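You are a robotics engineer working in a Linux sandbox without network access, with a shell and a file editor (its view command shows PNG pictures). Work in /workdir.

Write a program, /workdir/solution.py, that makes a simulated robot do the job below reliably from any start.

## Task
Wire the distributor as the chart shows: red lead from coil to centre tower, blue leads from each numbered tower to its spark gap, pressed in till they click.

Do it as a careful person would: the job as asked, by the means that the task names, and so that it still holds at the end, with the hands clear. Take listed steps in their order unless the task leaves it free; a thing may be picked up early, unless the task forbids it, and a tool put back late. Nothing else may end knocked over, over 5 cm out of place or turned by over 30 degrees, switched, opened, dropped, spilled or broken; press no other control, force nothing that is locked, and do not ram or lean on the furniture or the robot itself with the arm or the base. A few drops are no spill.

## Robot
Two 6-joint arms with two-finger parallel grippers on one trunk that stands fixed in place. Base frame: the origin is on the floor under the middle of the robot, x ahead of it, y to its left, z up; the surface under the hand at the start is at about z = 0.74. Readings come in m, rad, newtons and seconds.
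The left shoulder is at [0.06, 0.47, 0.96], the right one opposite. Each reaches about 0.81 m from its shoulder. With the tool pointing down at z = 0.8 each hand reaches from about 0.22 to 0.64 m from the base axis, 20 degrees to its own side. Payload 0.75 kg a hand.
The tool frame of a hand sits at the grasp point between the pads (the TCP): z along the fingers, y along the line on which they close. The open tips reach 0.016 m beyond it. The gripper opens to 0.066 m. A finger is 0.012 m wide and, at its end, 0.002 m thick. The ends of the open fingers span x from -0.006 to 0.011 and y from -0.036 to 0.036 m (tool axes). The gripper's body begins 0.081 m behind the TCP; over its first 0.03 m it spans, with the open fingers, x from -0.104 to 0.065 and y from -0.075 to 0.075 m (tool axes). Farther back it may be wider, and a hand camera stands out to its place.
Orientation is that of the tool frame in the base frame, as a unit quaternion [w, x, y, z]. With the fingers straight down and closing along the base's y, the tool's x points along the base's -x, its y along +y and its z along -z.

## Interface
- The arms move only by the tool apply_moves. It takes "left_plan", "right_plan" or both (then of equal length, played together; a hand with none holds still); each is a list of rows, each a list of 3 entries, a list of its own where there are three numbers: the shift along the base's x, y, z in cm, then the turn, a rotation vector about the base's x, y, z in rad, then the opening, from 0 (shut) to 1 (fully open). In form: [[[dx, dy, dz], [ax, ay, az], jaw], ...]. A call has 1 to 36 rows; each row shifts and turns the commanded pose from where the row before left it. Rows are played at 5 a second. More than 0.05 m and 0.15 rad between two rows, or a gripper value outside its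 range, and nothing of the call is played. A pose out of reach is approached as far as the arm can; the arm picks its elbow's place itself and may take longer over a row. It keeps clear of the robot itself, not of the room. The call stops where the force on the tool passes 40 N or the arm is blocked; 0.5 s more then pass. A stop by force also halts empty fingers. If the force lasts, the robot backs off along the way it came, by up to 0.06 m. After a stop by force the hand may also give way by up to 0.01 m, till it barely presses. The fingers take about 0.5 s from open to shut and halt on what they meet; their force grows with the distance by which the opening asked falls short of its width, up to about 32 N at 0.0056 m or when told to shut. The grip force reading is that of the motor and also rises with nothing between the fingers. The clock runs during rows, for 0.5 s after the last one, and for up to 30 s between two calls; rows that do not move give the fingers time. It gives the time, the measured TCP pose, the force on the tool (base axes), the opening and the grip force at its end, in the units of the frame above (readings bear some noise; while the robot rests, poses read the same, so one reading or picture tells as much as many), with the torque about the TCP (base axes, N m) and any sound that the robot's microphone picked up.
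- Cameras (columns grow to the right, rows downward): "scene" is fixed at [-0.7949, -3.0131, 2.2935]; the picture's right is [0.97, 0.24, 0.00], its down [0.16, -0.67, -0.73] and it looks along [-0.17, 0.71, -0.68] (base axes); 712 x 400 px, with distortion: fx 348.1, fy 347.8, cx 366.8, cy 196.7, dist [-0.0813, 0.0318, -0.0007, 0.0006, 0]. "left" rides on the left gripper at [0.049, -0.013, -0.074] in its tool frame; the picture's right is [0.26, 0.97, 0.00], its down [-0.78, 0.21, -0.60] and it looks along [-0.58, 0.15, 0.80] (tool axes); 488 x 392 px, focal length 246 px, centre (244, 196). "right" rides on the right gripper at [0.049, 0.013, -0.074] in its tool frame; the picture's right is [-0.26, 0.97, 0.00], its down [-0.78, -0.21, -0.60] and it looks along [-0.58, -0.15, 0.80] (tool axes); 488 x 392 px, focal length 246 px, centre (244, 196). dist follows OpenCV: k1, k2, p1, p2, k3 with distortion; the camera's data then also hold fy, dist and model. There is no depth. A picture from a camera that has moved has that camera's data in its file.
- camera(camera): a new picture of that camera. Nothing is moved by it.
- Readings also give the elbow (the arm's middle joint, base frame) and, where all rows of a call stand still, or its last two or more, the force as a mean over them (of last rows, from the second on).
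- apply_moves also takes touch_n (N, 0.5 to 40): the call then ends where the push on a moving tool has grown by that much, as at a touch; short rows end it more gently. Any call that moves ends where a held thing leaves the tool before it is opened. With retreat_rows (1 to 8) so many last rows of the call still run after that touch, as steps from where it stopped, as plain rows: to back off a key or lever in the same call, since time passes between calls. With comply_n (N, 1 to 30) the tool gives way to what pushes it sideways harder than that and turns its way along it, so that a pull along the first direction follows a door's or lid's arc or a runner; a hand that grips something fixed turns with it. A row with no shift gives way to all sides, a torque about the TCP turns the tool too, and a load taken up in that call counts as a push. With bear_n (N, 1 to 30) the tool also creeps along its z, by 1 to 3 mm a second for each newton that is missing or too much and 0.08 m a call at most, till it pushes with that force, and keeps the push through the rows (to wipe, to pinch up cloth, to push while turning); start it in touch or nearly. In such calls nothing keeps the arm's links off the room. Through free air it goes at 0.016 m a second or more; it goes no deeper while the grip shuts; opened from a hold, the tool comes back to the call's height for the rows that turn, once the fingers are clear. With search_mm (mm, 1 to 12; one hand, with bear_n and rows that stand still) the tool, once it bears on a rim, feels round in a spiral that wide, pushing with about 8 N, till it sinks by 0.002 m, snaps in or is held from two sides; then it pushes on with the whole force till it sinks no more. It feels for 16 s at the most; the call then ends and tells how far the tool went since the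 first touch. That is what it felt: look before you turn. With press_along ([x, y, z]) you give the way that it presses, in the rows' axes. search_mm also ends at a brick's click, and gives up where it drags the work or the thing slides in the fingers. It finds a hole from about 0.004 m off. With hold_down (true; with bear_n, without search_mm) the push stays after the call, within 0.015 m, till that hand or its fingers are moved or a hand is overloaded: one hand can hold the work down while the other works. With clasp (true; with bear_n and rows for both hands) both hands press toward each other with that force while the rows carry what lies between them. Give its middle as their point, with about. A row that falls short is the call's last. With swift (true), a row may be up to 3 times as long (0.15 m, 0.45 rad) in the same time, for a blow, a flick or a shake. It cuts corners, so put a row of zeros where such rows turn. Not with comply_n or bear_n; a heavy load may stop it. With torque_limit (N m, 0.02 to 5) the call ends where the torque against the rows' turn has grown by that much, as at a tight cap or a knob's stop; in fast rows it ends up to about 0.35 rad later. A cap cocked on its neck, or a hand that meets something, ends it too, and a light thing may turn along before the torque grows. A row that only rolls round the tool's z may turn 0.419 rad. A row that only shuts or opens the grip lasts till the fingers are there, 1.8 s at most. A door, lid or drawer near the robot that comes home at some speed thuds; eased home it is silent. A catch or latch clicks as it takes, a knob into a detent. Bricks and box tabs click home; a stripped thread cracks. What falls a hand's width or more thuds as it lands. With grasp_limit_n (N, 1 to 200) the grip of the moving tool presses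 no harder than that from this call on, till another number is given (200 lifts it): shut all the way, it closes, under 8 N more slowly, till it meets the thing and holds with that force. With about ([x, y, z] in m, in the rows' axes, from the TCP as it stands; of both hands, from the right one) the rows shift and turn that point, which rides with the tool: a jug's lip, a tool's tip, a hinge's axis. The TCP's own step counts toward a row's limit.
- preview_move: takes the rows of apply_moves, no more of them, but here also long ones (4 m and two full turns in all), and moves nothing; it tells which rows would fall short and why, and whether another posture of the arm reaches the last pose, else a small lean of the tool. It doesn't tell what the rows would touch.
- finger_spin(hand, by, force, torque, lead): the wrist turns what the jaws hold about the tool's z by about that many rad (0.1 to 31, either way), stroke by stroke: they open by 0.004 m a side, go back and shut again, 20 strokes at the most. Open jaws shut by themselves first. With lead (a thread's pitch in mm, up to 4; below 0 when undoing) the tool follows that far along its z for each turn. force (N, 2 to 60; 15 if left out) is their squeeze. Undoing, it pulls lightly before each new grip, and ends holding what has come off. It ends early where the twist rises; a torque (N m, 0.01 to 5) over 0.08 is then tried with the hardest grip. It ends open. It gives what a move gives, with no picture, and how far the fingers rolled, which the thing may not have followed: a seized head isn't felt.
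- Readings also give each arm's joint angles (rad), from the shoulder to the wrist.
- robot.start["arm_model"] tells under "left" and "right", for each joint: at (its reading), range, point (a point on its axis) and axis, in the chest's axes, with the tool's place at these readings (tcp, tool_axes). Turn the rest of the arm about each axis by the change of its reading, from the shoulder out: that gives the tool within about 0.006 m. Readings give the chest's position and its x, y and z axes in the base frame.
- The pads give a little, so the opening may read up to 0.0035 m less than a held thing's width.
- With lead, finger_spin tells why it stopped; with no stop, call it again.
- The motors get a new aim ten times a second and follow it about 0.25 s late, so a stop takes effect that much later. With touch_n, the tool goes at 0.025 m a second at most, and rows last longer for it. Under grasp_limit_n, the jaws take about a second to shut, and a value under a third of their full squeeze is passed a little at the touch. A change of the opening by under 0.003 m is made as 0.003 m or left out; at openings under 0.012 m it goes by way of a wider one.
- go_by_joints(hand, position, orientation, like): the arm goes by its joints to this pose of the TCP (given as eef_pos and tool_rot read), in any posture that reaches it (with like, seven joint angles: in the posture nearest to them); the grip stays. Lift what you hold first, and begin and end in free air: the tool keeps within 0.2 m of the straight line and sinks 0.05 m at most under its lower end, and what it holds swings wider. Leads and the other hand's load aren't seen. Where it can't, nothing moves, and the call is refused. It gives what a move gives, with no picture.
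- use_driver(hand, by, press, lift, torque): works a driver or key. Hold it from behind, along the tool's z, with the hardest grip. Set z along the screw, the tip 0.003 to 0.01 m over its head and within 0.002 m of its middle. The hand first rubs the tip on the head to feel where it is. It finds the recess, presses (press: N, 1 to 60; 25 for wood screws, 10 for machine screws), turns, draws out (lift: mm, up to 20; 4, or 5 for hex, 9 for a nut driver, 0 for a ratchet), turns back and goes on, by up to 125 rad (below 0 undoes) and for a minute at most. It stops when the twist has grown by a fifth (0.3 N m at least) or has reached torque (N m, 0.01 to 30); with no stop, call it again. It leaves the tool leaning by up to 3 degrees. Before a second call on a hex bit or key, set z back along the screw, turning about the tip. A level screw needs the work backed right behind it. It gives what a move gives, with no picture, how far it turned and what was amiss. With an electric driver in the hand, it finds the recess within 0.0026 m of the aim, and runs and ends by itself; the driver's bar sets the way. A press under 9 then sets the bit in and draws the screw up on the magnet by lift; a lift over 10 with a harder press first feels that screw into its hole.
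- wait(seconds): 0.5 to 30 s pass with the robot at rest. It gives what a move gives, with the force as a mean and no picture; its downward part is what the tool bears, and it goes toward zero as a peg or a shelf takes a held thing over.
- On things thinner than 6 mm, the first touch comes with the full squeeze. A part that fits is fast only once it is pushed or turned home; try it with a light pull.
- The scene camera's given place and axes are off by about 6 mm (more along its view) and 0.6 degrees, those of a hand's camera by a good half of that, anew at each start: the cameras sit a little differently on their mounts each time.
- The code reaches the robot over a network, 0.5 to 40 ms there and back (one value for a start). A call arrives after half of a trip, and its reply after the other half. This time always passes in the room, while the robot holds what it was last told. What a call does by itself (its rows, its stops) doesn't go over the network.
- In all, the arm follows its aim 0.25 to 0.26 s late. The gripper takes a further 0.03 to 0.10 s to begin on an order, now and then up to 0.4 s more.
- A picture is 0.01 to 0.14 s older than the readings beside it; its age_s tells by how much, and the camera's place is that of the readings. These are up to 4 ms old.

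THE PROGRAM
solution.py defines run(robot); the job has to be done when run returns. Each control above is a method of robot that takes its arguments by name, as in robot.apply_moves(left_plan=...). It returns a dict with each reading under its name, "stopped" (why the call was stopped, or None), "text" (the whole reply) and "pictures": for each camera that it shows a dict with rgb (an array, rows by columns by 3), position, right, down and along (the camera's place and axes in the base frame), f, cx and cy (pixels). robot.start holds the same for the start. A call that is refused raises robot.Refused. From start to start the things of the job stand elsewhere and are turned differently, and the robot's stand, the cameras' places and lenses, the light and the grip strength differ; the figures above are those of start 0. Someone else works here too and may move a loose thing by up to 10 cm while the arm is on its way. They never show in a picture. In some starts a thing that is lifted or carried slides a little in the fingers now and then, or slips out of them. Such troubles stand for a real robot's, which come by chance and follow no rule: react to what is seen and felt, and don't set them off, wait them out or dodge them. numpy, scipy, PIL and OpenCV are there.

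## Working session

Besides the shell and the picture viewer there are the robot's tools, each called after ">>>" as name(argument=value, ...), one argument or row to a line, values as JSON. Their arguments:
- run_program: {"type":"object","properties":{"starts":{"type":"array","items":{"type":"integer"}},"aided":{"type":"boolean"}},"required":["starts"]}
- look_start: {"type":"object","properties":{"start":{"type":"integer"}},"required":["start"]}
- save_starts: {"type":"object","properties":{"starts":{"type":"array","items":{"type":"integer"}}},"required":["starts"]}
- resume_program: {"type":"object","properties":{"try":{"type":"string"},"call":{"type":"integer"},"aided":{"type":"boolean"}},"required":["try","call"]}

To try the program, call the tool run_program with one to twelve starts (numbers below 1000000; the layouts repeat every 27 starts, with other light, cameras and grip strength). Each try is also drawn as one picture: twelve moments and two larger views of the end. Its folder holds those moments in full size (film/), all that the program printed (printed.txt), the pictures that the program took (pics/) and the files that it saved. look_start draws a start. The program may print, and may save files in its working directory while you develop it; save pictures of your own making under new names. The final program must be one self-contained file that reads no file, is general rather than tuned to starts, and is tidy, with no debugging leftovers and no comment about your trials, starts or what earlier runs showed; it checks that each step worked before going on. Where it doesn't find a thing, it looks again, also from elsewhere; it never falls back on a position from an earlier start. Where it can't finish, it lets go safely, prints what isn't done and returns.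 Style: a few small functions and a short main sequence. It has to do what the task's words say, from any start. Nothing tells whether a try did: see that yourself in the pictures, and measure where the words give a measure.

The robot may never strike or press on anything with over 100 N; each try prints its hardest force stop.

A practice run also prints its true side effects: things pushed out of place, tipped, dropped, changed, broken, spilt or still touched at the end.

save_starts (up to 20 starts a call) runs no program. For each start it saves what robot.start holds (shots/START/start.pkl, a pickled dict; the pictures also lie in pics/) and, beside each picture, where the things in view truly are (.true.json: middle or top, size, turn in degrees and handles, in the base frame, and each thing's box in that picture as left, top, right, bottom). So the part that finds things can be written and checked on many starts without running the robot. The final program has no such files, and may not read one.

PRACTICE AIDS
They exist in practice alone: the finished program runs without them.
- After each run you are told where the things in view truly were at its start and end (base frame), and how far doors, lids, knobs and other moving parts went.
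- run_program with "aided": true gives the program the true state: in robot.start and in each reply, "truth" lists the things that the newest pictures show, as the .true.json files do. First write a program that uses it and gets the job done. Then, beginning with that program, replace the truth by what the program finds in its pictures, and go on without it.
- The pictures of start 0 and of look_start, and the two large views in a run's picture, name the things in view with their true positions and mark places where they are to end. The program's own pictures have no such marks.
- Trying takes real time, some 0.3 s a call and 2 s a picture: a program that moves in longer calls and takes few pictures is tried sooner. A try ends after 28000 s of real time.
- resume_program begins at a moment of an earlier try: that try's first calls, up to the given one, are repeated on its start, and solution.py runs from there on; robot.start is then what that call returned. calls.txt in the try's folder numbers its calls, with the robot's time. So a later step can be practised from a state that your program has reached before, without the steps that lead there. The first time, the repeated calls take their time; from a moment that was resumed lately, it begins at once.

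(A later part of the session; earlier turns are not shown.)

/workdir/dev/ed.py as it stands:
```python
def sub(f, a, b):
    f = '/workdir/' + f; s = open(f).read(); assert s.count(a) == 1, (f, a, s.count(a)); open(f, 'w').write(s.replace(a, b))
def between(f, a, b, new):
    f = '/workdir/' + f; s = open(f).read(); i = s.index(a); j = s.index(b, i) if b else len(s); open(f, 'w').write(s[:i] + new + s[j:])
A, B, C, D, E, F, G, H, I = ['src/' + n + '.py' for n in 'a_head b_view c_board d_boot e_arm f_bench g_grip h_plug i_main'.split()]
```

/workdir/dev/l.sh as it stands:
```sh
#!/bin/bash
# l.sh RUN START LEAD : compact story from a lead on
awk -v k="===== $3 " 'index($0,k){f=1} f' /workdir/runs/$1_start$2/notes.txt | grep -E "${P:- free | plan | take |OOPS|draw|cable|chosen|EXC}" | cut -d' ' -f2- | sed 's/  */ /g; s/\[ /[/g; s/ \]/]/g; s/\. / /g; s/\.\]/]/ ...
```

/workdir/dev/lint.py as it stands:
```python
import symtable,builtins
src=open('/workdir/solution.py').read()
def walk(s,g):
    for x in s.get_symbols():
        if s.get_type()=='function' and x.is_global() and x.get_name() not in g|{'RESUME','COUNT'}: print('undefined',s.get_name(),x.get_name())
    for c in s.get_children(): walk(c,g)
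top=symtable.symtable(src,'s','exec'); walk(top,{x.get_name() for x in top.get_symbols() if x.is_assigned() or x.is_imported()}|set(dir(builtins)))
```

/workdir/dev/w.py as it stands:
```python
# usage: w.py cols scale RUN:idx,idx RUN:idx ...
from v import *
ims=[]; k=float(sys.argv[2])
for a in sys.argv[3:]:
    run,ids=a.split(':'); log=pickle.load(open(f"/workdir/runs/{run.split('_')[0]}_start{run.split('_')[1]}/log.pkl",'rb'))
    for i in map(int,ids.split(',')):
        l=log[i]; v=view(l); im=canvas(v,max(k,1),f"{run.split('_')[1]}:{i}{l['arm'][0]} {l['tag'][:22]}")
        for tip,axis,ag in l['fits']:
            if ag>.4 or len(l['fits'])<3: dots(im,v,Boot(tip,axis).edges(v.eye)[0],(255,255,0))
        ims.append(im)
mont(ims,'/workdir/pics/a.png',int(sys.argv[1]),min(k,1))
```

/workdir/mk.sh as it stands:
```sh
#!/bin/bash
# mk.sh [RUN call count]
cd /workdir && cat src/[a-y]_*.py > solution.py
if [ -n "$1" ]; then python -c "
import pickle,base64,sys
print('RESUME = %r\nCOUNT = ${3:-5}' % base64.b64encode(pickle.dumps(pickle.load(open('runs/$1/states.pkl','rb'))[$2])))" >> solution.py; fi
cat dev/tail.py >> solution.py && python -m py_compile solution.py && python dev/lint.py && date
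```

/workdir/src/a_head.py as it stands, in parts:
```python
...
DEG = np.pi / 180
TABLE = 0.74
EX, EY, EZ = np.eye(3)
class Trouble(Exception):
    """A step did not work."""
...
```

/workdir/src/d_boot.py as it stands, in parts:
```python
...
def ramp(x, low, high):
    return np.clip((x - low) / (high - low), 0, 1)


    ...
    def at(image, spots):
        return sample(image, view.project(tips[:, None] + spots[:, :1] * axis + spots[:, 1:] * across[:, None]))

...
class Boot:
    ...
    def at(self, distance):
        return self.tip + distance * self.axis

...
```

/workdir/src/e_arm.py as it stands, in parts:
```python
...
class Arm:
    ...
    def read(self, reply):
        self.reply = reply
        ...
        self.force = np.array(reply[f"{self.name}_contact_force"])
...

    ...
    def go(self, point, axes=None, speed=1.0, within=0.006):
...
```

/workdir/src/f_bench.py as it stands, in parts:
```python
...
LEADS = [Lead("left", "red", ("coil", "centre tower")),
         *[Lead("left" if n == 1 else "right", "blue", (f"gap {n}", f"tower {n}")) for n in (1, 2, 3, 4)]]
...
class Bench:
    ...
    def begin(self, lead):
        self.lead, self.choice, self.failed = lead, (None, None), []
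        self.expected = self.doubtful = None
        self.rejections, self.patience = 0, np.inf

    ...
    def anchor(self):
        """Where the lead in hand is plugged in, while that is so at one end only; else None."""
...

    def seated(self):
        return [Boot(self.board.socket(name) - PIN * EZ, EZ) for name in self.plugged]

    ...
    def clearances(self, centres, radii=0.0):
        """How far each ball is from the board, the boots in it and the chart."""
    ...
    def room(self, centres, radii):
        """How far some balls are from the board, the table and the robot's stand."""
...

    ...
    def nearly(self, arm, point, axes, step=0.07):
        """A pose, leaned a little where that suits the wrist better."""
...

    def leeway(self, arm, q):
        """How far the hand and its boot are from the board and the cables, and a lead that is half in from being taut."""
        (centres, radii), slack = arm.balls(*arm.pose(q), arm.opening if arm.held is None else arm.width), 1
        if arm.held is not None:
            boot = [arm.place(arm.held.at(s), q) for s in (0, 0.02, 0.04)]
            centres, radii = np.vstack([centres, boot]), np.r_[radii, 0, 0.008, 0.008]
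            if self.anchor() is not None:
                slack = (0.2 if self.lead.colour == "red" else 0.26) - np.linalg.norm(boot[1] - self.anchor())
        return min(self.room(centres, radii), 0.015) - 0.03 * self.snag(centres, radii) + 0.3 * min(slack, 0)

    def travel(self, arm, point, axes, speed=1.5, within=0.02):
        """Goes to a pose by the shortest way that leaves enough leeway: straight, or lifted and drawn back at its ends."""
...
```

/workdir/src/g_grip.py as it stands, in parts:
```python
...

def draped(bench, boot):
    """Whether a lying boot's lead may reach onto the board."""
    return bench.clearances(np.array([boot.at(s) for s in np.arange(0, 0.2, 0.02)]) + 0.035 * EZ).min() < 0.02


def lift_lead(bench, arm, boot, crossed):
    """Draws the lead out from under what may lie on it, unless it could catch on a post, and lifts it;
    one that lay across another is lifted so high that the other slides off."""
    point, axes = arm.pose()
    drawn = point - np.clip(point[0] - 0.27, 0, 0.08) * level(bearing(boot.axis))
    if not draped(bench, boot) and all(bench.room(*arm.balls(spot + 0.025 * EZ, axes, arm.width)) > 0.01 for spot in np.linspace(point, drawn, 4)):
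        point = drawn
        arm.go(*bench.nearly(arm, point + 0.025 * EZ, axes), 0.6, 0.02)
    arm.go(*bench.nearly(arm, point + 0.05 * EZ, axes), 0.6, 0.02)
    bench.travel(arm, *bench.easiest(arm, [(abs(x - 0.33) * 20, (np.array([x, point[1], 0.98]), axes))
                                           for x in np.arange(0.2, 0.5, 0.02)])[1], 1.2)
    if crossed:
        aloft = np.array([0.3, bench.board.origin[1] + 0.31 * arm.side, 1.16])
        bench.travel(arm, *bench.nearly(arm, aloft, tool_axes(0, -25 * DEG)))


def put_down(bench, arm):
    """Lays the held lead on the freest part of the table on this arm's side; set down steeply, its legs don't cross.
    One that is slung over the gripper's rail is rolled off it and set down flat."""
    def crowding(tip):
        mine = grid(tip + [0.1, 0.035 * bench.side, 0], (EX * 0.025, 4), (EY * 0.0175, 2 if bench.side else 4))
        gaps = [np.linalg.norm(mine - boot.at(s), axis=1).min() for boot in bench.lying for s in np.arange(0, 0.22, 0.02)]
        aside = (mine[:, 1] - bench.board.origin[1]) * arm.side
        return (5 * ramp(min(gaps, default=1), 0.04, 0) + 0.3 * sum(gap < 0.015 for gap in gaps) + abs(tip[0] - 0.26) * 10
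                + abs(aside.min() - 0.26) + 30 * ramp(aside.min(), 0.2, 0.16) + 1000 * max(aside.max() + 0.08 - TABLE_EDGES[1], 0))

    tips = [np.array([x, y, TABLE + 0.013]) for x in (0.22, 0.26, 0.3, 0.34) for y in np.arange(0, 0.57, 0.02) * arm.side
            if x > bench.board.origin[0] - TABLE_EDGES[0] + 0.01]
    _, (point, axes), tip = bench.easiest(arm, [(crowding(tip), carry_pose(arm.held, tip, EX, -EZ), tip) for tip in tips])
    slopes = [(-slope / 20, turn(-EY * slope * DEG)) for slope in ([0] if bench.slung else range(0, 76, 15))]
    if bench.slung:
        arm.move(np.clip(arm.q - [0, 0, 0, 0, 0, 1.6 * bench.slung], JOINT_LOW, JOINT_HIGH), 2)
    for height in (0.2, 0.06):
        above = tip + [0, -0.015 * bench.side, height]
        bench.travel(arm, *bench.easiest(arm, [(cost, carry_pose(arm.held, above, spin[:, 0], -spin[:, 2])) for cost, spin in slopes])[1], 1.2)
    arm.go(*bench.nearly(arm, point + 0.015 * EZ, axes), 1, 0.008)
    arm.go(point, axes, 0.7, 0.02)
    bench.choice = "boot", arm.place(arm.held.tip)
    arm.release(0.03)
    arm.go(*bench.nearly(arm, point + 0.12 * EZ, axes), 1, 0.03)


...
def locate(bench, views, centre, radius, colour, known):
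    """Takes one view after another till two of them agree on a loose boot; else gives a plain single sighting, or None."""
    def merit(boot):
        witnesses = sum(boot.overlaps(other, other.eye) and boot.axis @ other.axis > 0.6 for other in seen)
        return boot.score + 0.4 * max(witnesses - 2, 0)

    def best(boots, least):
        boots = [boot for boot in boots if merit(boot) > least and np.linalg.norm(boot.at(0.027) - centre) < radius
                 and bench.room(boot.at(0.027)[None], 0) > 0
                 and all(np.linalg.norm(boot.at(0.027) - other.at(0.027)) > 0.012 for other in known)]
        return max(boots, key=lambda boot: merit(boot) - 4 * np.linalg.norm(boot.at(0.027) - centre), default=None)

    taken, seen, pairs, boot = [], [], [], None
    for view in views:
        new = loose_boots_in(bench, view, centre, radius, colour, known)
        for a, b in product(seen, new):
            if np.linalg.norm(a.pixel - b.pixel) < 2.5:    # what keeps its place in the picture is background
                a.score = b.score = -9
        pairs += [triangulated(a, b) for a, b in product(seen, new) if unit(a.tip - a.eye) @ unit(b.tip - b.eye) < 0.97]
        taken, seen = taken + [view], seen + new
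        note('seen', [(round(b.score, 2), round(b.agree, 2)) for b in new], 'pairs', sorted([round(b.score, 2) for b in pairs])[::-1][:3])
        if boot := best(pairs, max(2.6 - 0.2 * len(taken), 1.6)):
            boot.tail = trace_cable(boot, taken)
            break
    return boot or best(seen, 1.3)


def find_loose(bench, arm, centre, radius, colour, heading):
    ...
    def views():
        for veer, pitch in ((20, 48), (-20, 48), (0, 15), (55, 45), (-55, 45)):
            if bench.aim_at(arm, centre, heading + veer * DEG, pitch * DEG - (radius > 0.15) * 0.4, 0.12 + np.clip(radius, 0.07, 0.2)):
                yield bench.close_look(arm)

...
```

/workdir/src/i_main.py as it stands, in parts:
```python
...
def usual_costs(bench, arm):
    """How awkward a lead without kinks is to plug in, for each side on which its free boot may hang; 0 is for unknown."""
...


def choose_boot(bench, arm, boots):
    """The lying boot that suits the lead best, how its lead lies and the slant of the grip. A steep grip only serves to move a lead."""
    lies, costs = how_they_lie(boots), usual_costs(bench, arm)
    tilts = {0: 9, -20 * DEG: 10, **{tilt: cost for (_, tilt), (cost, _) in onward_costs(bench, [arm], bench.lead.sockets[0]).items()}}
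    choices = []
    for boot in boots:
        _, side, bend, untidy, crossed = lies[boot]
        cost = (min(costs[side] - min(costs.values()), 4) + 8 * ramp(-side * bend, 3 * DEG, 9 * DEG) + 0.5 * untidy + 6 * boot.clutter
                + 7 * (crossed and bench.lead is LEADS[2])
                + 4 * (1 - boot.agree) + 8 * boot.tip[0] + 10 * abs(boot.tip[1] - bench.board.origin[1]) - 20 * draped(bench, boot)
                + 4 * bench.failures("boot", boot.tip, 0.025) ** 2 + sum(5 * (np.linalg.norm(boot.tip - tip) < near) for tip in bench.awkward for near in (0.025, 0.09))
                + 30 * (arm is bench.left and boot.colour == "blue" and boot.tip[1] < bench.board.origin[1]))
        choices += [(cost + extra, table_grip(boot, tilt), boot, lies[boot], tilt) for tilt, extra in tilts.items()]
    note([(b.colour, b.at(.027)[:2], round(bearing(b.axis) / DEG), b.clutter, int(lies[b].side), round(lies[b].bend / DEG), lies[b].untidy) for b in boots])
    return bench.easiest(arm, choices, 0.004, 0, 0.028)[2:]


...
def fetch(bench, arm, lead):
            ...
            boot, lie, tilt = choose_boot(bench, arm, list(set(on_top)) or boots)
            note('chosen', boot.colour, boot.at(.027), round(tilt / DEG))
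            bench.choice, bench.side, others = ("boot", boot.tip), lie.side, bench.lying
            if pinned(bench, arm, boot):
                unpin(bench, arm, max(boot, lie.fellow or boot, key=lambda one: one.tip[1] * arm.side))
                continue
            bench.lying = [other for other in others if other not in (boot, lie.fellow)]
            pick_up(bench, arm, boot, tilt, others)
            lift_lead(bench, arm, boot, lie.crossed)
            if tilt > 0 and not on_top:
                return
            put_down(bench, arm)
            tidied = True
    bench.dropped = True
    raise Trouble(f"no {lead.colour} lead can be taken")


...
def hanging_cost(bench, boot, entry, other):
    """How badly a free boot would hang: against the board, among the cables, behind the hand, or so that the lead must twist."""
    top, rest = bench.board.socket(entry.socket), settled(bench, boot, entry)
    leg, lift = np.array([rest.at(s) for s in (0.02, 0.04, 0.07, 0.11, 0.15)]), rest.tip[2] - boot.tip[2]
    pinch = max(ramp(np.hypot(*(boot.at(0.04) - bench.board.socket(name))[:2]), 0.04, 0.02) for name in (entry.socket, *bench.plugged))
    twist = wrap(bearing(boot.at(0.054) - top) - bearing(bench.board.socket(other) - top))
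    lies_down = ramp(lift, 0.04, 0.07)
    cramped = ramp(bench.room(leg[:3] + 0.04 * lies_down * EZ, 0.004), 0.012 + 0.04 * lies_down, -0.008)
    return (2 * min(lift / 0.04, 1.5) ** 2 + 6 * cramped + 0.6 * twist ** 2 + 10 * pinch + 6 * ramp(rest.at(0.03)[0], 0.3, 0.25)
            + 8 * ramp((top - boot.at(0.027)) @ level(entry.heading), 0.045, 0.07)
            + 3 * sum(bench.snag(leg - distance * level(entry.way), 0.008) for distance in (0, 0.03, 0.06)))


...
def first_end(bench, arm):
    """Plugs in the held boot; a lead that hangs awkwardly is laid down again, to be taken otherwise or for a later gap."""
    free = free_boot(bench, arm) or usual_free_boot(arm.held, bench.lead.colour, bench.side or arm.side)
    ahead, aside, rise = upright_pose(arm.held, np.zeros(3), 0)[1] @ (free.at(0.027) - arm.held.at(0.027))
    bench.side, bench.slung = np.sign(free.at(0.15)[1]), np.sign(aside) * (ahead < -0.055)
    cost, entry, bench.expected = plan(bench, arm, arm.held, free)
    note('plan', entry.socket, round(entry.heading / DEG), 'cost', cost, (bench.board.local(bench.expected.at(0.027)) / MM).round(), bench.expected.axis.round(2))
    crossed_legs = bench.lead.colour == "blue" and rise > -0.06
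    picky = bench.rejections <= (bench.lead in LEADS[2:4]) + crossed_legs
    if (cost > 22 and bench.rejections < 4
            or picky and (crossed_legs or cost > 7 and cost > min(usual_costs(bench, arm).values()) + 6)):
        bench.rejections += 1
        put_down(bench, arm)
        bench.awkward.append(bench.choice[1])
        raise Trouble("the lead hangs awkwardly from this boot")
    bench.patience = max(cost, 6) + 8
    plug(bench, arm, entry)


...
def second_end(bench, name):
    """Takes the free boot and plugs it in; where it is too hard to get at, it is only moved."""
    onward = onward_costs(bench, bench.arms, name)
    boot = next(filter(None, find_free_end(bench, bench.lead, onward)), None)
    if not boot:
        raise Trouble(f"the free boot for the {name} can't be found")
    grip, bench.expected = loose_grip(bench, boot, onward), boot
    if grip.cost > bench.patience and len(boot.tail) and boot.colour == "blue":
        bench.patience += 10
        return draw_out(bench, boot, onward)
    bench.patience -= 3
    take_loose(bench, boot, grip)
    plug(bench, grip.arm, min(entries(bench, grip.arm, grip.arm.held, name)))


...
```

```bash
cd /workdir/dev && python - <<'EOF'
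from ed import *
sub(G, '''def draped(bench, boot):
    """Whether a lying boot's lead may reach onto the board."""
    return bench.clearances(np.array([boot.at(s) for s in np.arange(0, 0.2, 0.02)]) + 0.035 * EZ).min() < 0.02


def lift_lead(bench, arm, boot, crossed):''', '''def draped(bench, boot, lie):
    """Whether a lying boot's lead may reach onto the board."""
    legs = [end.at(s) for end in (boot, lie.fellow or boot) for s in np.arange(0, 0.2, 0.02)]
    return bench.clearances(np.array(legs) + 0.035 * EZ).min() < 0.02


def lift_lead(bench, arm, boot, lie):''')
sub(G, "if not draped(bench, boot) and", "if not draped(bench, boot, lie) and")
sub(G, "    if crossed:\n        aloft", "    if lie.crossed:\n        aloft")
sub(I, "lift_lead(bench, arm, boot, lie.crossed)", "lift_lead(bench, arm, boot, lie)")
sub(I, "draped(bench, boot)", "draped(bench, boot, lies[boot])")
sub(I, "0.6 * twist ** 2 + 10 * pinch + 6 * ramp(rest.at(0.03)[0], 0.3, 0.25)\n            + 8 *", "10 * pinch + 6 * ramp(rest.at(0.03)[0], 0.3, 0.25)\n            + (1.2 if entry.socket == \"gap 1\" else 0.6) * twist ** 2 + 8 *")
EOF
cd ..; grep -E "^c[0-9]+ p[0-9]+ \(\(|chosen|OOPS" runs/058_start82/notes.txt | cut -d' ' -f2- | sed 's/  */ /g; s/\[ /[/g; s/ \]/]/g; s/\b0\.\([0-9]\)/.\1/g; s/blue //g' | cut -c1-230 | head -24
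```

```text
p12 (([.246 .223] 16 .00 -1 16 .56) ([.256 .178] 16 .00 1 16 .56))
p12 chosen [.256 .178 .747] 38
p18 ((red [.375 .267] -10 .00 -1 0 .27) (red [.367 .227] -11 .00 1 0 .27))
p18 chosen red [.375 .267 .747] 38
p75 (([.285 .326] -10 .00 1 19 .91) ([.292 .374] -12 .01 -1 19 .91))
p75 chosen [.285 .326 .745] 38
p122 (([.387 -.414] 4 .00 -1 1 .39) ([.366 -.352] 30 .00 1 -1 .09) ([.387 -.461] 3 .00 1 1 .39) ([.288 -.243] 32 .00 1 7 .77) ([.264 -.209] 36 .00 -1 7 .77) ([.345 -.313] 29 .00 -1 -1 .09))
p122 chosen [.288 -.243 .745] 22
p129 OOPS the lead hangs awkwardly from this boot first_end
p132 (([.251 -.507] -21 .01 1 6 2.84) ([.345 -.315] 29 .00 -1 -2 .07) ([.387 -.413] 4 .00 -1 1 .57) ([.366 -.354] 29 .00 1 -2 .07) ([.386 -.46] 1 .66 1 1 .57) ([.288 -.448] -31 .00 -1 6 2.84))
p132 chosen [.345 -.315 .747] 38
p196 (([.286 -.445] -31 .00 -1 2 2.63) ([.252 -.506] -22 .05 1 2 2.63) ([.388 -.413] 4 .00 -1 0 .50) ([.386 -.459] 1 .63 1 0 .50))
p196 chosen [.388 -.413 .747] 38
p239 (([.282 -.448] -59 .00 -1 5 2.56) ([.258 -.492] -52 .00 1 5 2.56))
p239 chosen [.282 -.448 .746] 38
p246 OOPS the lead hangs awkwardly from this boot first_end
p249 (([.293 -.262] -29 .83 -1 -6 2.79) ([.289 -.283] -5 .84 1 -6 2.79))
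p249 chosen [.293 -.262 .746] 38
p256 OOPS the lead hangs awkwardly from this boot first_end
p259 (([.283 -.346] 5 .91 -1 -8 3.22) ([.28 -.374] 30 .51 1 -8 3.22))
p259 chosen [.28 -.374 .75] 38
p265 OOPS the lead hangs awkwardly from this boot first_end
p268 (([.3 -.277] 0 .00 1 49 2.03) ([.305 -.26] -7 1.00 -1 49 2.03))
p268 chosen [.305 -.26 .748] 38
```

```bash
cd /workdir; awk '/p268 chosen/{f=1} f' runs/058_start82/notes.txt | grep -E "^c[0-9]+ p[0-9]+ \(\(|chosen|OOPS| free | plan "  | cut -d' ' -f2- | sed 's/  */ /g; s/\[ /[/g; s/ \]/]/g; s/\b0\.\([0-9]\)/.\1/g; s/blue //g' | cut -c1-130 | head -24;  P=" free | plan " dev/l.sh 058 82 4; cd dev; python w.py 4 0.8 058_82:268,269,270,274
```

```text
p268 chosen [.305 -.26 .748] 38
p270 OOPS the boot is not where it was expected fetch/pick_up/refind
p273 (([.3 -.277] -2 .00 1 5 1.83) ([.301 -.29] 14 .81 0 0 4) ([.302 -.258] -10 1.00 -1 5 1.83))
p273 chosen [.301 -.29 .746] 38
p274 OOPS the boot is not where it was expected fetch/pick_up/refind
p277 (([.299 -.277] -2 .00 -1 31 2.65) ([.3 -.291] 15 .89 1 31 2.65))
p277 chosen [.3 -.291 .746] 38
p279 OOPS the boot is not where it was expected fetch/pick_up/refind
p283 (([.295 -.269] -13 .59 1 7 2.09) ([.304 -.26] -14 1.00 -1 7 2.09))
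p283 chosen [.295 -.269 .745] 38
p295 free unseen
p295 plan gap 4 85 cost 7.85 [-127. -125. 28.] [-.2 .02 .98]
p317 OOPS something is in the right hand's way second_end/take_loose/travel/go
p246 free [-29 11 -41] [.24 -.31 .92];p246 plan gap 4 -10 $13.55 [-90 -116 75] [.18 -.34 .92];p256 free [9 -22 6] [-.27 .49 .83];p256 plan gap 4 85 $15.18 [-41 -123 98] [-.51 -.23 .83];p265 free [14 -5 -35] [-.02 -.13 .99];p265 plan gap 4 25 $26.84 [-49 -129 77] [.04 -.13 .99];p295 free unseen;p295 plan gap 4 85 $7.85 [-127 -125 28] [-.2 .02 .98];
```

View /workdir/pics/a.png

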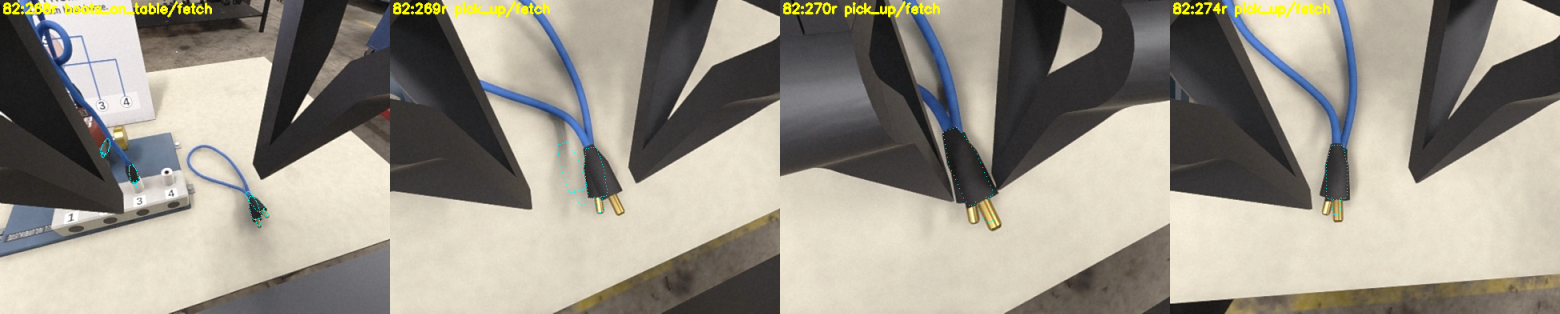

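```bash
cd /workdir; cat > dev/stat5.py <<'EOF'
import glob,re,sys
num=lambda s:[float(x) for x in re.findall(r'-?\d+\.?\d*',s)]
for d in sorted(glob.glob('/workdir/runs/*_start*')):
    run=d.split('/')[-1]
    if int(run[:3])<int(sys.argv[1]): continue
    try: L=open(d+'/notes.txt').read().split('\n')
    except: continue
    S={}
    for l in L:
        w=l.split()
        if len(w)<3: continue
        if w[2]=='=====': lead=w[3]; S.setdefault(lead,'')
        if w[2]=='free': S[lead]+=' '+(','.join(str(int(x)) for x in num(l.split('free')[1])[:3]) or '?')
        if w[2]=='plan': S[lead]+='$%d'%num(l.split('cost')[1])[0]
        if w[2]=='OOPS': S[lead]+='A' if 'awkward' in l else 'X'
    for k in '014':
        if 'A' in S.get(k,''): print(run.replace('_start',':')[1:],'L'+k,S[k])
EOF
python dev/stat5.py 42
```

```text
42:19 L0  16,16,-28$22A 7,73,-53$5
42:19 L1  15,10,-10$30A -1,-28,-1$15A 37,15,-11$5X
42:3 L4  -17,87,-163$11A -19,-8,-24$17A -25,84,-165$11
45:12 L4  -5,78,-164$10A 13,50,-53$12A 15,10,5$18X
45:7 L0  5,54,-114$7A 1,53,-118$7
45:9 L4  -31,-9,-46$14AXXXX -29,33,-31$8A -14,59,-154$24XXX
46:27 L0  -11,28,4$11A 8,-17,-19$13
46:36 L4  -57,91,-220$15A -10,67,-153$25XXXXX
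46:45 L4  -12,0,-56$16AX 4,-26,15$14A 25,6,-47$16X
46:52 L0 X 15,39,-100$21A 0,57,-122$5
50:30 L4  -16,85,-163$11A 44,9,-20$3A -16,82,-163$10
50:34 L0  5,53,-115$7A 0,57,-121$5
50:60 L4 X 13,-44,-196$10AXX 43,-4,-128$16X
50:63 L4  -11,73,-153$21A -98,69,-243$10
51:127 L1  9,-15,-21$32A -1,-28,4$15A 10,19,-11$18
51:35 L0  13,18,-27$22A -1,73,-54$3
51:35 L1  12,-61,-93$19A -4,67,-79$13
51:39 L1  17,-64,-94$15A 10,70,-96$10
51:39 L4  2,-38,-51$13A 3,-89,-150$7
51:76 L4  -16,62,-156$12A -30,-20,-17$6X -30,-42,-44$2Traceback (most recent call last):
  File "/workdir/dev/stat5.py", line 13, in <module>
    if w[2]=='free': S[lead]+=' '+(','.join(str(int(x)) for x in num(l.split('free')[1])[:3]) or '?')
                     ~^^^^^^
KeyError: '4'
```

```bash
cd /workdir/dev && python - <<'EOF'
from ed import *
sub(I, "picky = bench.rejections <= (bench.lead in LEADS[2:4]) + crossed_legs", "picky = bench.lead is not LEADS[-1] and bench.rejections <= (bench.lead in LEADS[2:]) + crossed_legs")
sub(I, "crossed_legs or cost > 7 and cost > min(usual_costs(bench, arm).values()) + 6", "crossed_legs or cost > 9 and cost > min(usual_costs(bench, arm).values()) + 6")
sub(G, "heading + veer * DEG, pitch", "heading - veer * DEG * arm.side, pitch")
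sub(F, '''    def leeway(self, arm, q):
        """How far the hand and its boot are from the board and the cables, and a lead that is half in from being taut."""
''', '''    def free_loop(self):
        """Points on the cable of a lead that is half in."""
        stops = [self.expected.at(0.06), self.expected.at(0.22), self.anchor() + 0.2 * EZ]
        return np.vstack([np.linspace(a, b, 7) for a, b in zip(stops, stops[1:])])

    def leeway(self, arm, q):
        """How far the hand and its boot are from the board and the cables, and a lead that is half in from being taut."""
''')
sub(F, '''- np.linalg.norm(boot[1] - self.anchor())
''', '''- np.linalg.norm(boot[1] - self.anchor())
        elif arm is self.busy and self.expected and self.anchor() is not None:
            slack = (cdist(self.free_loop(), centres) - radii).min() - 0.02
''')
EOF
grep -n "expected" ../src/*.py | cut -c1-150
```

```text
../src/f_bench.py:47:        self.expected = self.doubtful = None
../src/f_bench.py:119:        stops = [self.expected.at(0.06), self.expected.at(0.22), self.anchor() + 0.2 * EZ]
../src/f_bench.py:130:        elif arm is self.busy and self.expected and self.anchor() is not None:
../src/g_grip.py:41:    """Finds a boot again near where it is expected, without taking one of the others for it."""
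../src/g_grip.py:51:        raise Trouble("the boot is not where it was expected")
../src/i_main.py:129:    cost, entry, bench.expected = plan(bench, arm, arm.held, free)
../src/i_main.py:130:    note('plan', entry.socket, round(entry.heading / DEG), 'cost', cost, (bench.board.local(bench.expected.at(0.027)) / MM).round
../src/i_main.py:173:    if bench.expected:
../src/i_main.py:174:        grip, middle = loose_grip(bench, bench.expected, onward), bench.expected.at(0.027)
../src/i_main.py:216:    bench.expected = Boot(tips[-1], EZ, boot.colour)
../src/i_main.py:227:    grip, bench.expected = loose_grip(bench, boot, onward), boot
```

```bash
cd /workdir/dev && python - <<'EOF'
from ed import *
sub(F, '''    def seated(self):''', '''    def is_stray(self, boot):
        """A boot flat on the table is taken for another lead's, unless the one sought is near and was looked for in vain."""
        flat = boot.at(0.027)[2] < TABLE + 0.018 and boot.axis[2] < 0.45
        return (flat and self.anchor() is not None and self.lead in LEADS[1:-1]
                and not (self.sought and np.linalg.norm(boot.at(0.027) - self.anchor()) < 0.25))

    def seated(self):''')
sub(F, "self.rejections, self.patience = 0, np.inf", "self.rejections, self.patience, self.sought = 0, np.inf, False")
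sub(G, "and bench.room(boot.at(0.027)[None], 0) > 0\n", "and bench.room(boot.at(0.027)[None], 0) > 0 and not bench.is_stray(boot)\n")
sub(G, "max(2.6 - 0.2 * len(taken), 1.6))", "max(2.6 - 0.2 * len(taken), 1.6) - 0.6 * bench.sought)")
sub(I, '''    if not boot:
        raise Trouble(f"the free boot for''', '''    bench.sought = not boot
    if not boot:
        raise Trouble(f"the free boot for''')
EOF
cd ..; ./mk.sh; for s in 56 76 172; do d=$(ls -d runs/05[18]_start$s); grep -B3 -A1 "OOPS.*put_down" $d/notes.txt | cut -c1-190; done
```

```text
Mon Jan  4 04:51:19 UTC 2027
c478 p156 free [  43.  -56. -102.] [ 0.19 -0.2   0.96]
c478 p156 plan gap 3 55 cost 8.48 [ -20. -113.   64.] [0.38 0.23 0.89]
c483 p156 !! False (stopped in row 4 (right hand): the force on the tool passed its limit at 50 N ; the commanded pose is now the measured one)
c483 p156 OOPS the right arm did not get through its move (stopped in row 4 first_end/put_down/go/move/follow/command
c483 p156   at [ -76. -337.   45.] [-0.842 -0.02  -0.54 ] [0.5 0.9 1.5 0.4 1.7 0.4] [-0.3  0.   8.5] [-0.05 -1.24 -0.17]
c675 p224 free [-30. -20. -17.] [ 0.38 -0.17  0.91]
c675 p224 plan gap 4 115 cost 6.73 [ -33. -150.   75.] [-0.01  0.42  0.91]
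c680 p224 !! False (stopped in row 3 (right hand): the force on the tool passed its limit at 45 N ; the commanded pose is now the measured one)
c680 p224 OOPS the right arm did not get through its move (stopped in row 3 first_end/put_down/go/move/follow/command
c680 p224   at [-182. -272.   37.] [-0.633  0.008 -0.774] [0.6 0.7 1.8 0.4 1.3 0.4] [1.6 0.4 2.6] [ 0.05  0.01 -0.01]
c228 p67 free [ -8.  32. -36.] [-0.01  0.23  0.97]
c228 p67 plan gap 1 -29 cost 13.26 [-54.  60.  80.] [0.1  0.2  0.97]
c233 p67 !! False (stopped in row 3 (left hand): the force on the tool passed its limit at 47 N ; the commanded pose is now the measured one)
c233 p67 OOPS the left arm did not get through its move (stopped in row 3  first_end/put_down/go/move/follow/command
c233 p67   at [-125.  257.   37.] [-0.613 -0.006 -0.79 ] [-0.2  0.5  2.  -0.1  1.2 -0.1] [-1.3 -0.2  0.4] [-0.03 -0.14  0.01]
--
c276 p77 free [ -3.  29. -39.] [0.03 0.16 0.99]
c276 p77 plan gap 1 -19 cost 15.45 [-57.  57.  77.] [0.08 0.14 0.99]
c281 p77 !! False (stopped in row 3 (left hand): the force on the tool passed its limit at 48 N ; the commanded pose is now the measured one)
c281 p77 OOPS the left arm did not get through its move (stopped in row 3  first_end/put_down/go/move/follow/command
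c281 p77   at [-128.  320.   35.] [-0.567  0.007 -0.824] [-0.   0.5  2.1 -0.   1.2 -0. ] [ 0.  -0.4 -1.5] [ 0.01 -0.1   0.04]
```

```bash
cd /workdir/dev && python - <<'EOF'
from ed import *
sub(G, '''    arm.go(*bench.nearly(arm, point + 0.015 * EZ, axes), 1, 0.008)
    arm.go(point, axes, 0.7, 0.02)
''', '''    arm.go(*bench.nearly(arm, point + 0.04 * EZ, axes), 1, 0.008)
    for height in (0.028, 0.018, 0.009, 0):
        if arm.force[2] < 9:
            arm.go(point + height * EZ, axes, 0.7, 1)
''')
EOF
cd ..; ./mk.sh; cp -r src src_old15
```

```text
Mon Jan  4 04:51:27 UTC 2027
```

>>> run_program(
  starts=[171,89,119,109,57,58,59,66,67,68],
  aided=true,
)

```text
start 171: the program ran to its end; ended at 1865 s after 1009 calls; force stops 0; side effects: none; picture: runs/059_start171/film.png
truly, at the start (base frame, m): red ignition lead middle [0.283, 0.31, 0.744]; lead boot middle [0.201, 0.277, 0.748], turned -82.0 degrees; lead boot middle [0.207, 0.233, 0.748], turned -81.0 degrees; blue ignition lead middle [0.457, 0.426, 0.744]; lead boot middle [0.373, 0.517, 0.748], turned -127.0 degrees; lead boot middle [0.346, 0.482, 0.748], turned -127.0 degrees; blue ignition lead middle [0.314, 0.007, 0.793]; lead boot middle [0.214, 0.003, 0.749], turned -68.0 degrees; lead boot middle [0.225, -0.037, 0.75], turned -77.0 degrees; blue ignition lead middle [0.363, -0.159, 0.744]; lead boot middle [0.24, -0.178, 0.748], turned -71.0 degrees; lead boot middle [0.254, -0.22, 0.748], turned -71.0 degrees; blue ignition lead middle [0.416, -0.377, 0.744]; lead boot middle [0.306, -0.319, 0.748], turned -108.0 degrees; lead boot middle [0.293, -0.361, 0.748], turned -108.0 degrees; wiring chart middle [0.691, 0.212, 0.873], turned -98.0 degrees
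truly, at the end (base frame, m): red ignition lead middle [0.465, 0.191, 0.982]; lead boot middle [0.43, 0.15, 0.901], turned -101.0 degrees; lead boot middle [0.43, 0.254, 0.898], turned 171.0 degrees; blue ignition lead middle [0.361, 0.147, 0.973]; lead boot middle [0.453, 0.174, 0.895], turned -121.0 degrees; lead boot middle [0.318, 0.165, 0.831], turned -158.0 degrees; blue ignition lead middle [0.371, 0.048, 0.968]; lead boot middle [0.319, 0.007, 0.832], turned -62.0 degrees; lead boot middle [0.406, 0.126, 0.895], turned 98.0 degrees; blue ignition lead middle [0.365, 0.104, 0.973]; lead boot middle [0.318, 0.059, 0.831], turned -46.0 degrees; lead boot middle [0.453, 0.126, 0.896], turned -49.0 degrees; blue ignition lead middle [0.41, 0.138, 0.941]; lead boot middle [0.319, 0.112, 0.831], turned -45.0 degrees; lead boot middle [0.405, 0.174, 0.895], turned -145.0 degrees; wiring chart middle [0.691, 0.212, 0.873], turned -98.0 degrees
All five leads are in.

start 89: the program ran to its end; ended at 1238 s after 769 calls; force stops 1, the hardest at 59 N; side effects: none; picture: runs/059_start89/film.png
truly, at the start (base frame, m): red ignition lead middle [0.447, 0.319, 0.745]; lead boot middle [0.356, 0.347, 0.748], turned -116.0 degrees; lead boot middle [0.336, 0.312, 0.748], turned -114.0 degrees; blue ignition lead middle [0.418, 0.454, 0.744]; lead boot middle [0.312, 0.519, 0.748], turned -111.0 degrees; lead boot middle [0.296, 0.478, 0.748], turned -111.0 degrees; blue ignition lead middle [0.456, -0.055, 0.746]; lead boot middle [0.346, -0.01, 0.75], turned 61.0 degrees; lead boot middle [0.336, -0.035, 0.748], turned 86.0 degrees; blue ignition lead middle [0.495, -0.153, 0.744]; lead boot middle [0.371, -0.159, 0.748], turned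 -77.0 degrees; lead boot middle [0.381, -0.202, 0.748], turned -77.0 degrees; blue ignition lead middle [0.532, -0.224, 0.744]; lead boot middle [0.418, -0.272, 0.748], turned -57.0 degrees; lead boot middle [0.441, -0.309, 0.748], turned -57.0 degrees
truly, at the end (base frame, m): red ignition lead middle [0.555, 0.198, 0.99]; lead boot middle [0.53, 0.15, 0.901], turned -97.0 degrees; lead boot middle [0.53, 0.255, 0.898], turned -175.0 degrees; blue ignition lead middle [0.466, 0.154, 0.975]; lead boot middle [0.553, 0.174, 0.895], turned -114.0 degrees; lead boot middle [0.418, 0.165, 0.831], turned -150.0 degrees; blue ignition lead middle [0.438, 0.056, 0.961]; lead boot middle [0.418, 0.006, 0.831], turned -175.0 degrees; lead boot middle [0.506, 0.125, 0.895], turned 170.0 degrees; blue ignition lead middle [0.448, 0.128, 0.974]; lead boot middle [0.505, 0.174, 0.895], turned -98.0 degrees; lead boot middle [0.418, 0.112, 0.832], turned -2.0 degrees; blue ignition lead middle [0.466, 0.088, 0.973]; lead boot middle [0.418, 0.059, 0.831], turned -54.0 degrees; lead boot middle [0.554, 0.125, 0.895], turned -67.0 degrees
All five leads are in.

start 119: the program ran to its end; ended at 1514 s after 860 calls; force stops 0; side effects: none; picture: runs/059_start119/film.png
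truly, at the start (base frame, m): red ignition lead middle [0.376, 0.285, 0.744]; lead boot middle [0.282, 0.267, 0.748], turned -80.0 degrees; lead boot middle [0.287, 0.225, 0.748], turned -79.0 degrees; blue ignition lead middle [0.388, 0.413, 0.744]; lead boot middle [0.265, 0.428, 0.748], turned -87.0 degrees; lead boot middle [0.267, 0.384, 0.748], turned -87.0 degrees; blue ignition lead middle [0.421, -0.104, 0.745]; lead boot middle [0.294, -0.105, 0.748], turned -67.0 degrees; lead boot middle [0.311, -0.146, 0.748], turned -67.0 degrees; blue ignition lead middle [0.387, -0.291, 0.744]; lead boot middle [0.282, -0.225, 0.748], turned -112.0 degrees; lead boot middle [0.265, -0.266, 0.748], turned -112.0 degrees; blue ignition lead middle [0.482, -0.42, 0.744]; lead boot middle [0.37, -0.368, 0.748], turned -105.0 degrees; lead boot middle [0.359, -0.41, 0.748], turned -105.0 degrees; wiring chart middle [0.682, -0.029, 0.873], turned -82.0 degrees
truly, at the end (base frame, m): red ignition lead middle [0.509, 0.151, 0.987]; lead boot middle [0.48, 0.1, 0.901], turned -103.0 degrees; lead boot middle [0.48, 0.204, 0.898], turned -179.0 degrees; blue ignition lead middle [0.42, 0.085, 0.967]; lead boot middle [0.504, 0.124, 0.895], turned -80.0 degrees; lead boot middle [0.368, 0.115, 0.831], turned -122.0 degrees; blue ignition lead middle [0.421, -0.003, 0.973]; lead boot middle [0.368, -0.044, 0.831], turned -15.0 degrees; lead boot middle [0.456, 0.076, 0.895], turned -4.0 degrees; blue ignition lead middle [0.403, 0.064, 0.963]; lead boot middle [0.368, 0.062, 0.831], turned -56.0 degrees; lead boot middle [0.456, 0.124, 0.895], turned -101.0 degrees; blue ignition lead middle [0.418, 0.041, 0.976]; lead boot middle [0.368, 0.009, 0.831], turned -10.0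 degrees; lead boot middle [0.504, 0.076, 0.895], turned -8.0 degrees
All five leads are in.

start 109: the program ran to its end; ended at 2990 s after 1244 calls; force stops 2, the hardest at 65 N; side effects: wj lead is still touched; picture: runs/059_start109/film.png
truly, at the start (base frame, m): red ignition lead middle [0.476, 0.228, 0.744]; lead boot middle [0.377, 0.269, 0.748], turned -101.0 degrees; lead boot middle [0.369, 0.226, 0.748], turned -101.0 degrees; blue ignition lead middle [0.357, 0.259, 0.75]; lead boot middle [0.247, 0.222, 0.748], turned -76.0 degrees; lead boot middle [0.258, 0.179, 0.748], turned -75.0 degrees; blue ignition lead middle [0.356, -0.158, 0.778]; lead boot middle [0.263, -0.213, 0.749], turned -55.0 degrees; lead boot middle [0.285, -0.25, 0.75], turned -59.0 degrees; blue ignition lead middle [0.461, -0.28, 0.744]; lead boot middle [0.343, -0.319, 0.748], turned -61.0 degrees; lead boot middle [0.364, -0.358, 0.748], turned -61.0 degrees; blue ignition lead middle [0.506, -0.437, 0.744]; lead boot middle [0.382, -0.422, 0.748], turned -87.0 degrees; lead boot middle [0.385, -0.466, 0.748], turned -87.0 degrees; wiring chart middle [0.706, 0.064, 0.873], turned -90.0 degrees
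truly, at the end (base frame, m): red ignition lead middle [0.482, 0.051, 1.002]; lead boot middle [0.48, 0.105, 0.898], turned -149.0 degrees; lead boot middle [0.48, 0.0, 0.901], turned -150.0 degrees; blue ignition lead middle [0.417, 0.05, 0.97]; lead boot middle [0.503, 0.024, 0.895], turned -118.0 degrees; lead boot middle [0.368, 0.015, 0.831], turned -110.0 degrees; blue ignition lead middle [0.242, 0.462, 1.112]; lead boot middle [0.272, 0.501, 1.001], turned -160.0 degrees; lead boot middle [0.152, 0.459, 1.007], turned -169.0 degrees; blue ignition lead middle [0.46, -0.28, 0.744]; lead boot middle [0.344, -0.319, 0.748], turned -61.0 degrees; lead boot middle [0.361, -0.359, 0.748], turned -60.0 degrees; blue ignition lead middle [0.506, -0.437, 0.744]; lead boot middle [0.382, -0.422, 0.748], turned -87.0 degrees; lead boot middle [0.385, -0.466, 0.748], turned -87.0 degrees
Stopped: the lead from the gap 2 to the tower 2 won't go in
Not wired: tower 2, tower 3, tower 4, gap 3, gap 4

start 57: the program ran to its end; ended at 1409 s after 830 calls; force stops 0; side effects: none; picture: runs/059_start57/film.png
truly, at the start (base frame, m): red ignition lead middle [0.473, 0.133, 0.745]; lead boot middle [0.393, 0.193, 0.748], turned -128.0 degrees; lead boot middle [0.366, 0.158, 0.748], turned -128.0 degrees; blue ignition lead middle [0.486, 0.291, 0.744]; lead boot middle [0.365, 0.316, 0.748], turned -92.0 degrees; lead boot middle [0.364, 0.272, 0.748], turned -92.0 degrees; blue ignition lead middle [0.319, -0.068, 0.763]; lead boot middle [0.255, -0.144, 0.749], turned -60.0 degrees; lead boot middle [0.279, -0.181, 0.749], turned -56.0 degrees; blue ignition lead middle [0.385, -0.336, 0.744]; lead boot middle [0.261, -0.329, 0.748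], turned -83.0 degrees; lead boot middle [0.266, -0.372, 0.748], turned -83.0 degrees; blue ignition lead middle [0.428, -0.574, 0.744]; lead boot middle [0.319, -0.515, 0.748], turned -108.0 degrees; lead boot middle [0.305, -0.557, 0.748], turned -108.0 degrees; wiring chart middle [0.675, 0.045, 0.873], turned -86.0 degrees
truly, at the end (base frame, m): red ignition lead middle [0.502, -0.007, 0.99]; lead boot middle [0.48, -0.05, 0.901], turned -117.0 degrees; lead boot middle [0.48, 0.054, 0.898], turned -174.0 degrees; blue ignition lead middle [0.418, -0.047, 0.974]; lead boot middle [0.503, -0.026, 0.895], turned -90.0 degrees; lead boot middle [0.368, -0.035, 0.831], turned -130.0 degrees; blue ignition lead middle [0.386, -0.127, 0.958]; lead boot middle [0.456, -0.074, 0.895], turned 13.0 degrees; lead boot middle [0.368, -0.193, 0.831], turned -31.0 degrees; blue ignition lead middle [0.385, -0.068, 0.966]; lead boot middle [0.456, -0.026, 0.895], turned 47.0 degrees; lead boot middle [0.368, -0.088, 0.831], turned -6.0 degrees; blue ignition lead middle [0.414, -0.1, 0.975]; lead boot middle [0.368, -0.141, 0.831], turned -6.0 degrees; lead boot middle [0.504, -0.074, 0.895], turned 1.0 degrees
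All five leads are in.

start 58: the program ran to its end; ended at 1270 s after 777 calls; force stops 0; side effects: none; picture: runs/059_start58/film.png
truly, at the start (base frame, m): red ignition lead middle [0.457, 0.191, 0.744]; lead boot middle [0.349, 0.186, 0.748], turned -75.0 degrees; lead boot middle [0.361, 0.143, 0.748], turned -75.0 degrees; blue ignition lead middle [0.467, 0.293, 0.744]; lead boot middle [0.343, 0.302, 0.748], turned -84.0 degrees; lead boot middle [0.347, 0.258, 0.748], turned -84.0 degrees; blue ignition lead middle [0.488, -0.337, 0.744]; lead boot middle [0.381, -0.276, 0.748], turned -110.0 degrees; lead boot middle [0.366, -0.317, 0.748], turned -110.0 degrees; blue ignition lead middle [0.484, -0.426, 0.744]; lead boot middle [0.367, -0.384, 0.748], turned -100.0 degrees; lead boot middle [0.36, -0.427, 0.748], turned -100.0 degrees; blue ignition lead middle [0.557, -0.509, 0.744]; lead boot middle [0.436, -0.48, 0.748], turned -93.0 degrees; lead boot middle [0.434, -0.524, 0.748], turned -93.0 degrees; wiring chart middle [0.721, 0.026, 0.873], turned -74.0 degrees
truly, at the end (base frame, m): red ignition lead middle [0.532, 0.001, 1.002]; lead boot middle [0.53, 0.055, 0.898], turned -149.0 degrees; lead boot middle [0.53, -0.049, 0.901], turned -155.0 degrees; blue ignition lead middle [0.467, -0.046, 0.975]; lead boot middle [0.553, -0.026, 0.895], turned -124.0 degrees; lead boot middle [0.418, -0.035, 0.831], turned -126.0 degrees; blue ignition lead middle [0.443, -0.073, 0.97]; lead boot middle [0.506, -0.026, 0.895], turned -3.0 degrees; lead boot middle [0.418, -0.088, 0.831], turned -24.0 degrees; blue ignition lead middle [0.468, -0.11, 0.976]; lead boot middle [0.418, -0.141, 0.831], turned -10.0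 degrees; lead boot middle [0.554, -0.074, 0.895], turned -9.0 degrees; blue ignition lead middle [0.445, -0.144, 0.976]; lead boot middle [0.418, -0.194, 0.831], turned 19.0 degrees; lead boot middle [0.506, -0.074, 0.895], turned 19.0 degrees
All five leads are in.

start 59: the program ran to its end; ended at 1174 s after 752 calls; force stops 0; side effects: none; picture: runs/059_start59/film.png
truly, at the start (base frame, m): red ignition lead middle [0.4, 0.277, 0.744]; lead boot middle [0.292, 0.272, 0.748], turned -76.0 degrees; lead boot middle [0.303, 0.23, 0.748], turned -76.0 degrees; blue ignition lead middle [0.433, 0.44, 0.744]; lead boot middle [0.311, 0.416, 0.748], turned -69.0 degrees; lead boot middle [0.327, 0.375, 0.748], turned -69.0 degrees; blue ignition lead middle [0.454, -0.184, 0.744]; lead boot middle [0.333, -0.154, 0.748], turned -94.0 degrees; lead boot middle [0.33, -0.197, 0.748], turned -94.0 degrees; blue ignition lead middle [0.476, -0.314, 0.744]; lead boot middle [0.361, -0.267, 0.748], turned -102.0 degrees; lead boot middle [0.352, -0.31, 0.748], turned -102.0 degrees; blue ignition lead middle [0.441, -0.377, 0.744]; lead boot middle [0.319, -0.352, 0.748], turned -91.0 degrees; lead boot middle [0.318, -0.396, 0.748], turned -91.0 degrees
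truly, at the end (base frame, m): red ignition lead middle [0.535, 0.1, 1.002]; lead boot middle [0.53, 0.154, 0.898], turned -143.0 degrees; lead boot middle [0.53, 0.05, 0.901], turned -143.0 degrees; blue ignition lead middle [0.467, 0.052, 0.976]; lead boot middle [0.554, 0.074, 0.895], turned -127.0 degrees; lead boot middle [0.418, 0.065, 0.831], turned -157.0 degrees; blue ignition lead middle [0.442, 0.028, 0.969]; lead boot middle [0.505, 0.074, 0.895], turned -3.0 degrees; lead boot middle [0.418, 0.012, 0.831], turned 8.0 degrees; blue ignition lead middle [0.468, -0.01, 0.975]; lead boot middle [0.418, -0.041, 0.831], turned -20.0 degrees; lead boot middle [0.554, 0.026, 0.895], turned -34.0 degrees; blue ignition lead middle [0.445, -0.044, 0.976]; lead boot middle [0.418, -0.094, 0.831], turned 24.0 degrees; lead boot middle [0.506, 0.026, 0.895], turned 23.0 degrees
All five leads are in.

start 66: the program ran to its end; ended at 1591 s after 945 calls; force stops 0; side effects: none; picture: runs/059_start66/film.png
truly, at the start (base frame, m): red ignition lead middle [0.525, 0.236, 0.744]; lead boot middle [0.436, 0.283, 0.748], turned -119.0 degrees; lead boot middle [0.415, 0.244, 0.748], turned -119.0 degrees; blue ignition lead middle [0.489, 0.355, 0.744]; lead boot middle [0.369, 0.389, 0.748], turned -96.0 degrees; lead boot middle [0.365, 0.346, 0.748], turned -96.0 degrees; blue ignition lead middle [0.422, -0.159, 0.745]; lead boot middle [0.324, -0.085, 0.748], turned -92.0 degrees; lead boot middle [0.323, -0.129, 0.748], turned -92.0 degrees; blue ignition lead middle [0.421, -0.275, 0.744]; lead boot middle [0.307, -0.226, 0.748], turned -103.0 degrees; lead boot middle [0.297, -0.269, 0.748], turned -103.0 degrees; blue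 ignition lead middle [0.47, -0.416, 0.744]; lead boot middle [0.37, -0.343, 0.748], turned -116.0 degrees; lead boot middle [0.35, -0.382, 0.748], turned -116.0 degrees
truly, at the end (base frame, m): red ignition lead middle [0.555, 0.094, 0.99]; lead boot middle [0.53, 0.05, 0.901], turned -107.0 degrees; lead boot middle [0.53, 0.155, 0.898], turned 172.0 degrees; blue ignition lead middle [0.468, 0.055, 0.974]; lead boot middle [0.554, 0.074, 0.895], turned -89.0 degrees; lead boot middle [0.418, 0.065, 0.831], turned -121.0 degrees; blue ignition lead middle [0.325, -0.402, 0.755]; blue ignition lead middle [0.445, 0.025, 0.971]; lead boot middle [0.505, 0.074, 0.895], turned -19.0 degrees; blue ignition lead middle [0.468, -0.012, 0.976]; lead boot middle [0.554, 0.025, 0.895], turned -20.0 degrees
Stopped: the lead from the gap 4 to the tower 4 won't go in
Not wired: tower 4, gap 4

start 67: the program ran to its end; ended at 1361 s after 780 calls; force stops 0; side effects: none; picture: runs/059_start67/film.png
truly, at the start (base frame, m): red ignition lead middle [0.314, 0.239, 0.745]; lead boot middle [0.208, 0.25, 0.748], turned -85.0 degrees; blue ignition lead middle [0.412, 0.364, 0.744]; lead boot middle [0.29, 0.387, 0.748], turned -91.0 degrees; lead boot middle [0.289, 0.343, 0.748], turned -91.0 degrees; blue ignition lead middle [0.394, -0.138, 0.752]; lead boot middle [0.276, -0.174, 0.748], turned -62.0 degrees; lead boot middle [0.297, -0.213, 0.748], turned -62.0 degrees; blue ignition lead middle [0.399, -0.241, 0.744]; lead boot middle [0.278, -0.269, 0.748], turned -67.0 degrees; lead boot middle [0.295, -0.309, 0.748], turned -67.0 degrees; blue ignition lead middle [0.326, -0.284, 0.755]; wiring chart middle [0.637, 0.113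, 0.873], turned -73.0 degrees
truly, at the end (base frame, m): red ignition lead middle [0.435, 0.099, 1.002]; lead boot middle [0.43, 0.154, 0.898], turned -151.0 degrees; lead boot middle [0.43, 0.05, 0.901], turned -127.0 degrees; blue ignition lead middle [0.374, 0.038, 0.969]; lead boot middle [0.453, 0.074, 0.895], turned -89.0 degrees; lead boot middle [0.318, 0.065, 0.831], turned -132.0 degrees; blue ignition lead middle [0.352, -0.049, 0.976]; lead boot middle [0.318, -0.094, 0.832], turned -18.0 degrees; lead boot middle [0.406, 0.026, 0.895], turned -16.0 degrees; blue ignition lead middle [0.368, -0.009, 0.976]; lead boot middle [0.318, -0.041, 0.831], turned -5.0 degrees; lead boot middle [0.454, 0.026, 0.895], turned 1.0 degrees; blue ignition lead middle [0.365, 0.037, 0.968]; lead boot middle [0.318, 0.012, 0.831], turned -44.0 degrees; lead boot middle [0.406, 0.073, 0.895], turned -121.0 degrees
All five leads are in.

start 68: the program ran to its end; ended at 1230 s after 759 calls; force stops 1, the hardest at 40 N; side effects: none; picture: runs/059_start68/film.png
truly, at the start (base frame, m): red ignition lead middle [0.32, 0.267, 0.744]; lead boot middle [0.22, 0.229, 0.748], turned -57.0 degrees; lead boot middle [0.244, 0.192, 0.748], turned -57.0 degrees; blue ignition lead middle [0.377, 0.475, 0.744]; lead boot middle [0.262, 0.429, 0.748], turned -58.0 degrees; lead boot middle [0.285, 0.391, 0.748], turned -58.0 degrees; blue ignition lead middle [0.451, -0.157, 0.745]; lead boot middle [0.325, -0.176, 0.748], turned -57.0 degrees; lead boot middle [0.349, -0.213, 0.748], turned -57.0 degrees; blue ignition lead middle [0.419, -0.265, 0.744]; lead boot middle [0.289, -0.273, 0.748], turned -73.0 degrees; lead boot middle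 [0.337, -0.37, 0.752], turned -50.0 degrees; blue ignition lead middle [0.342, -0.325, 0.746]
truly, at the end (base frame, m): red ignition lead middle [0.433, 0.1, 1.002]; lead boot middle [0.43, 0.154, 0.898], turned -149.0 degrees; lead boot middle [0.43, 0.05, 0.901], turned -151.0 degrees; blue ignition lead middle [0.364, 0.044, 0.958]; lead boot middle [0.454, 0.074, 0.895], turned -12.0 degrees; lead boot middle [0.318, 0.065, 0.831], turned -82.0 degrees; blue ignition lead middle [0.377, 0.005, 0.959]; lead boot middle [0.319, 0.012, 0.831], turned -51.0 degrees; lead boot middle [0.406, 0.074, 0.895], turned -110.0 degrees; blue ignition lead middle [0.345, -0.043, 0.976]; lead boot middle [0.318, -0.094, 0.831], turned 24.0 degrees; lead boot middle [0.406, 0.026, 0.895], turned 28.0 degrees; blue ignition lead middle [0.367, -0.005, 0.976]; lead boot middle [0.318, -0.041, 0.831], turned -4.0 degrees; lead boot middle [0.454, 0.026, 0.895], turned 4.0 degrees
All five leads are in.
```

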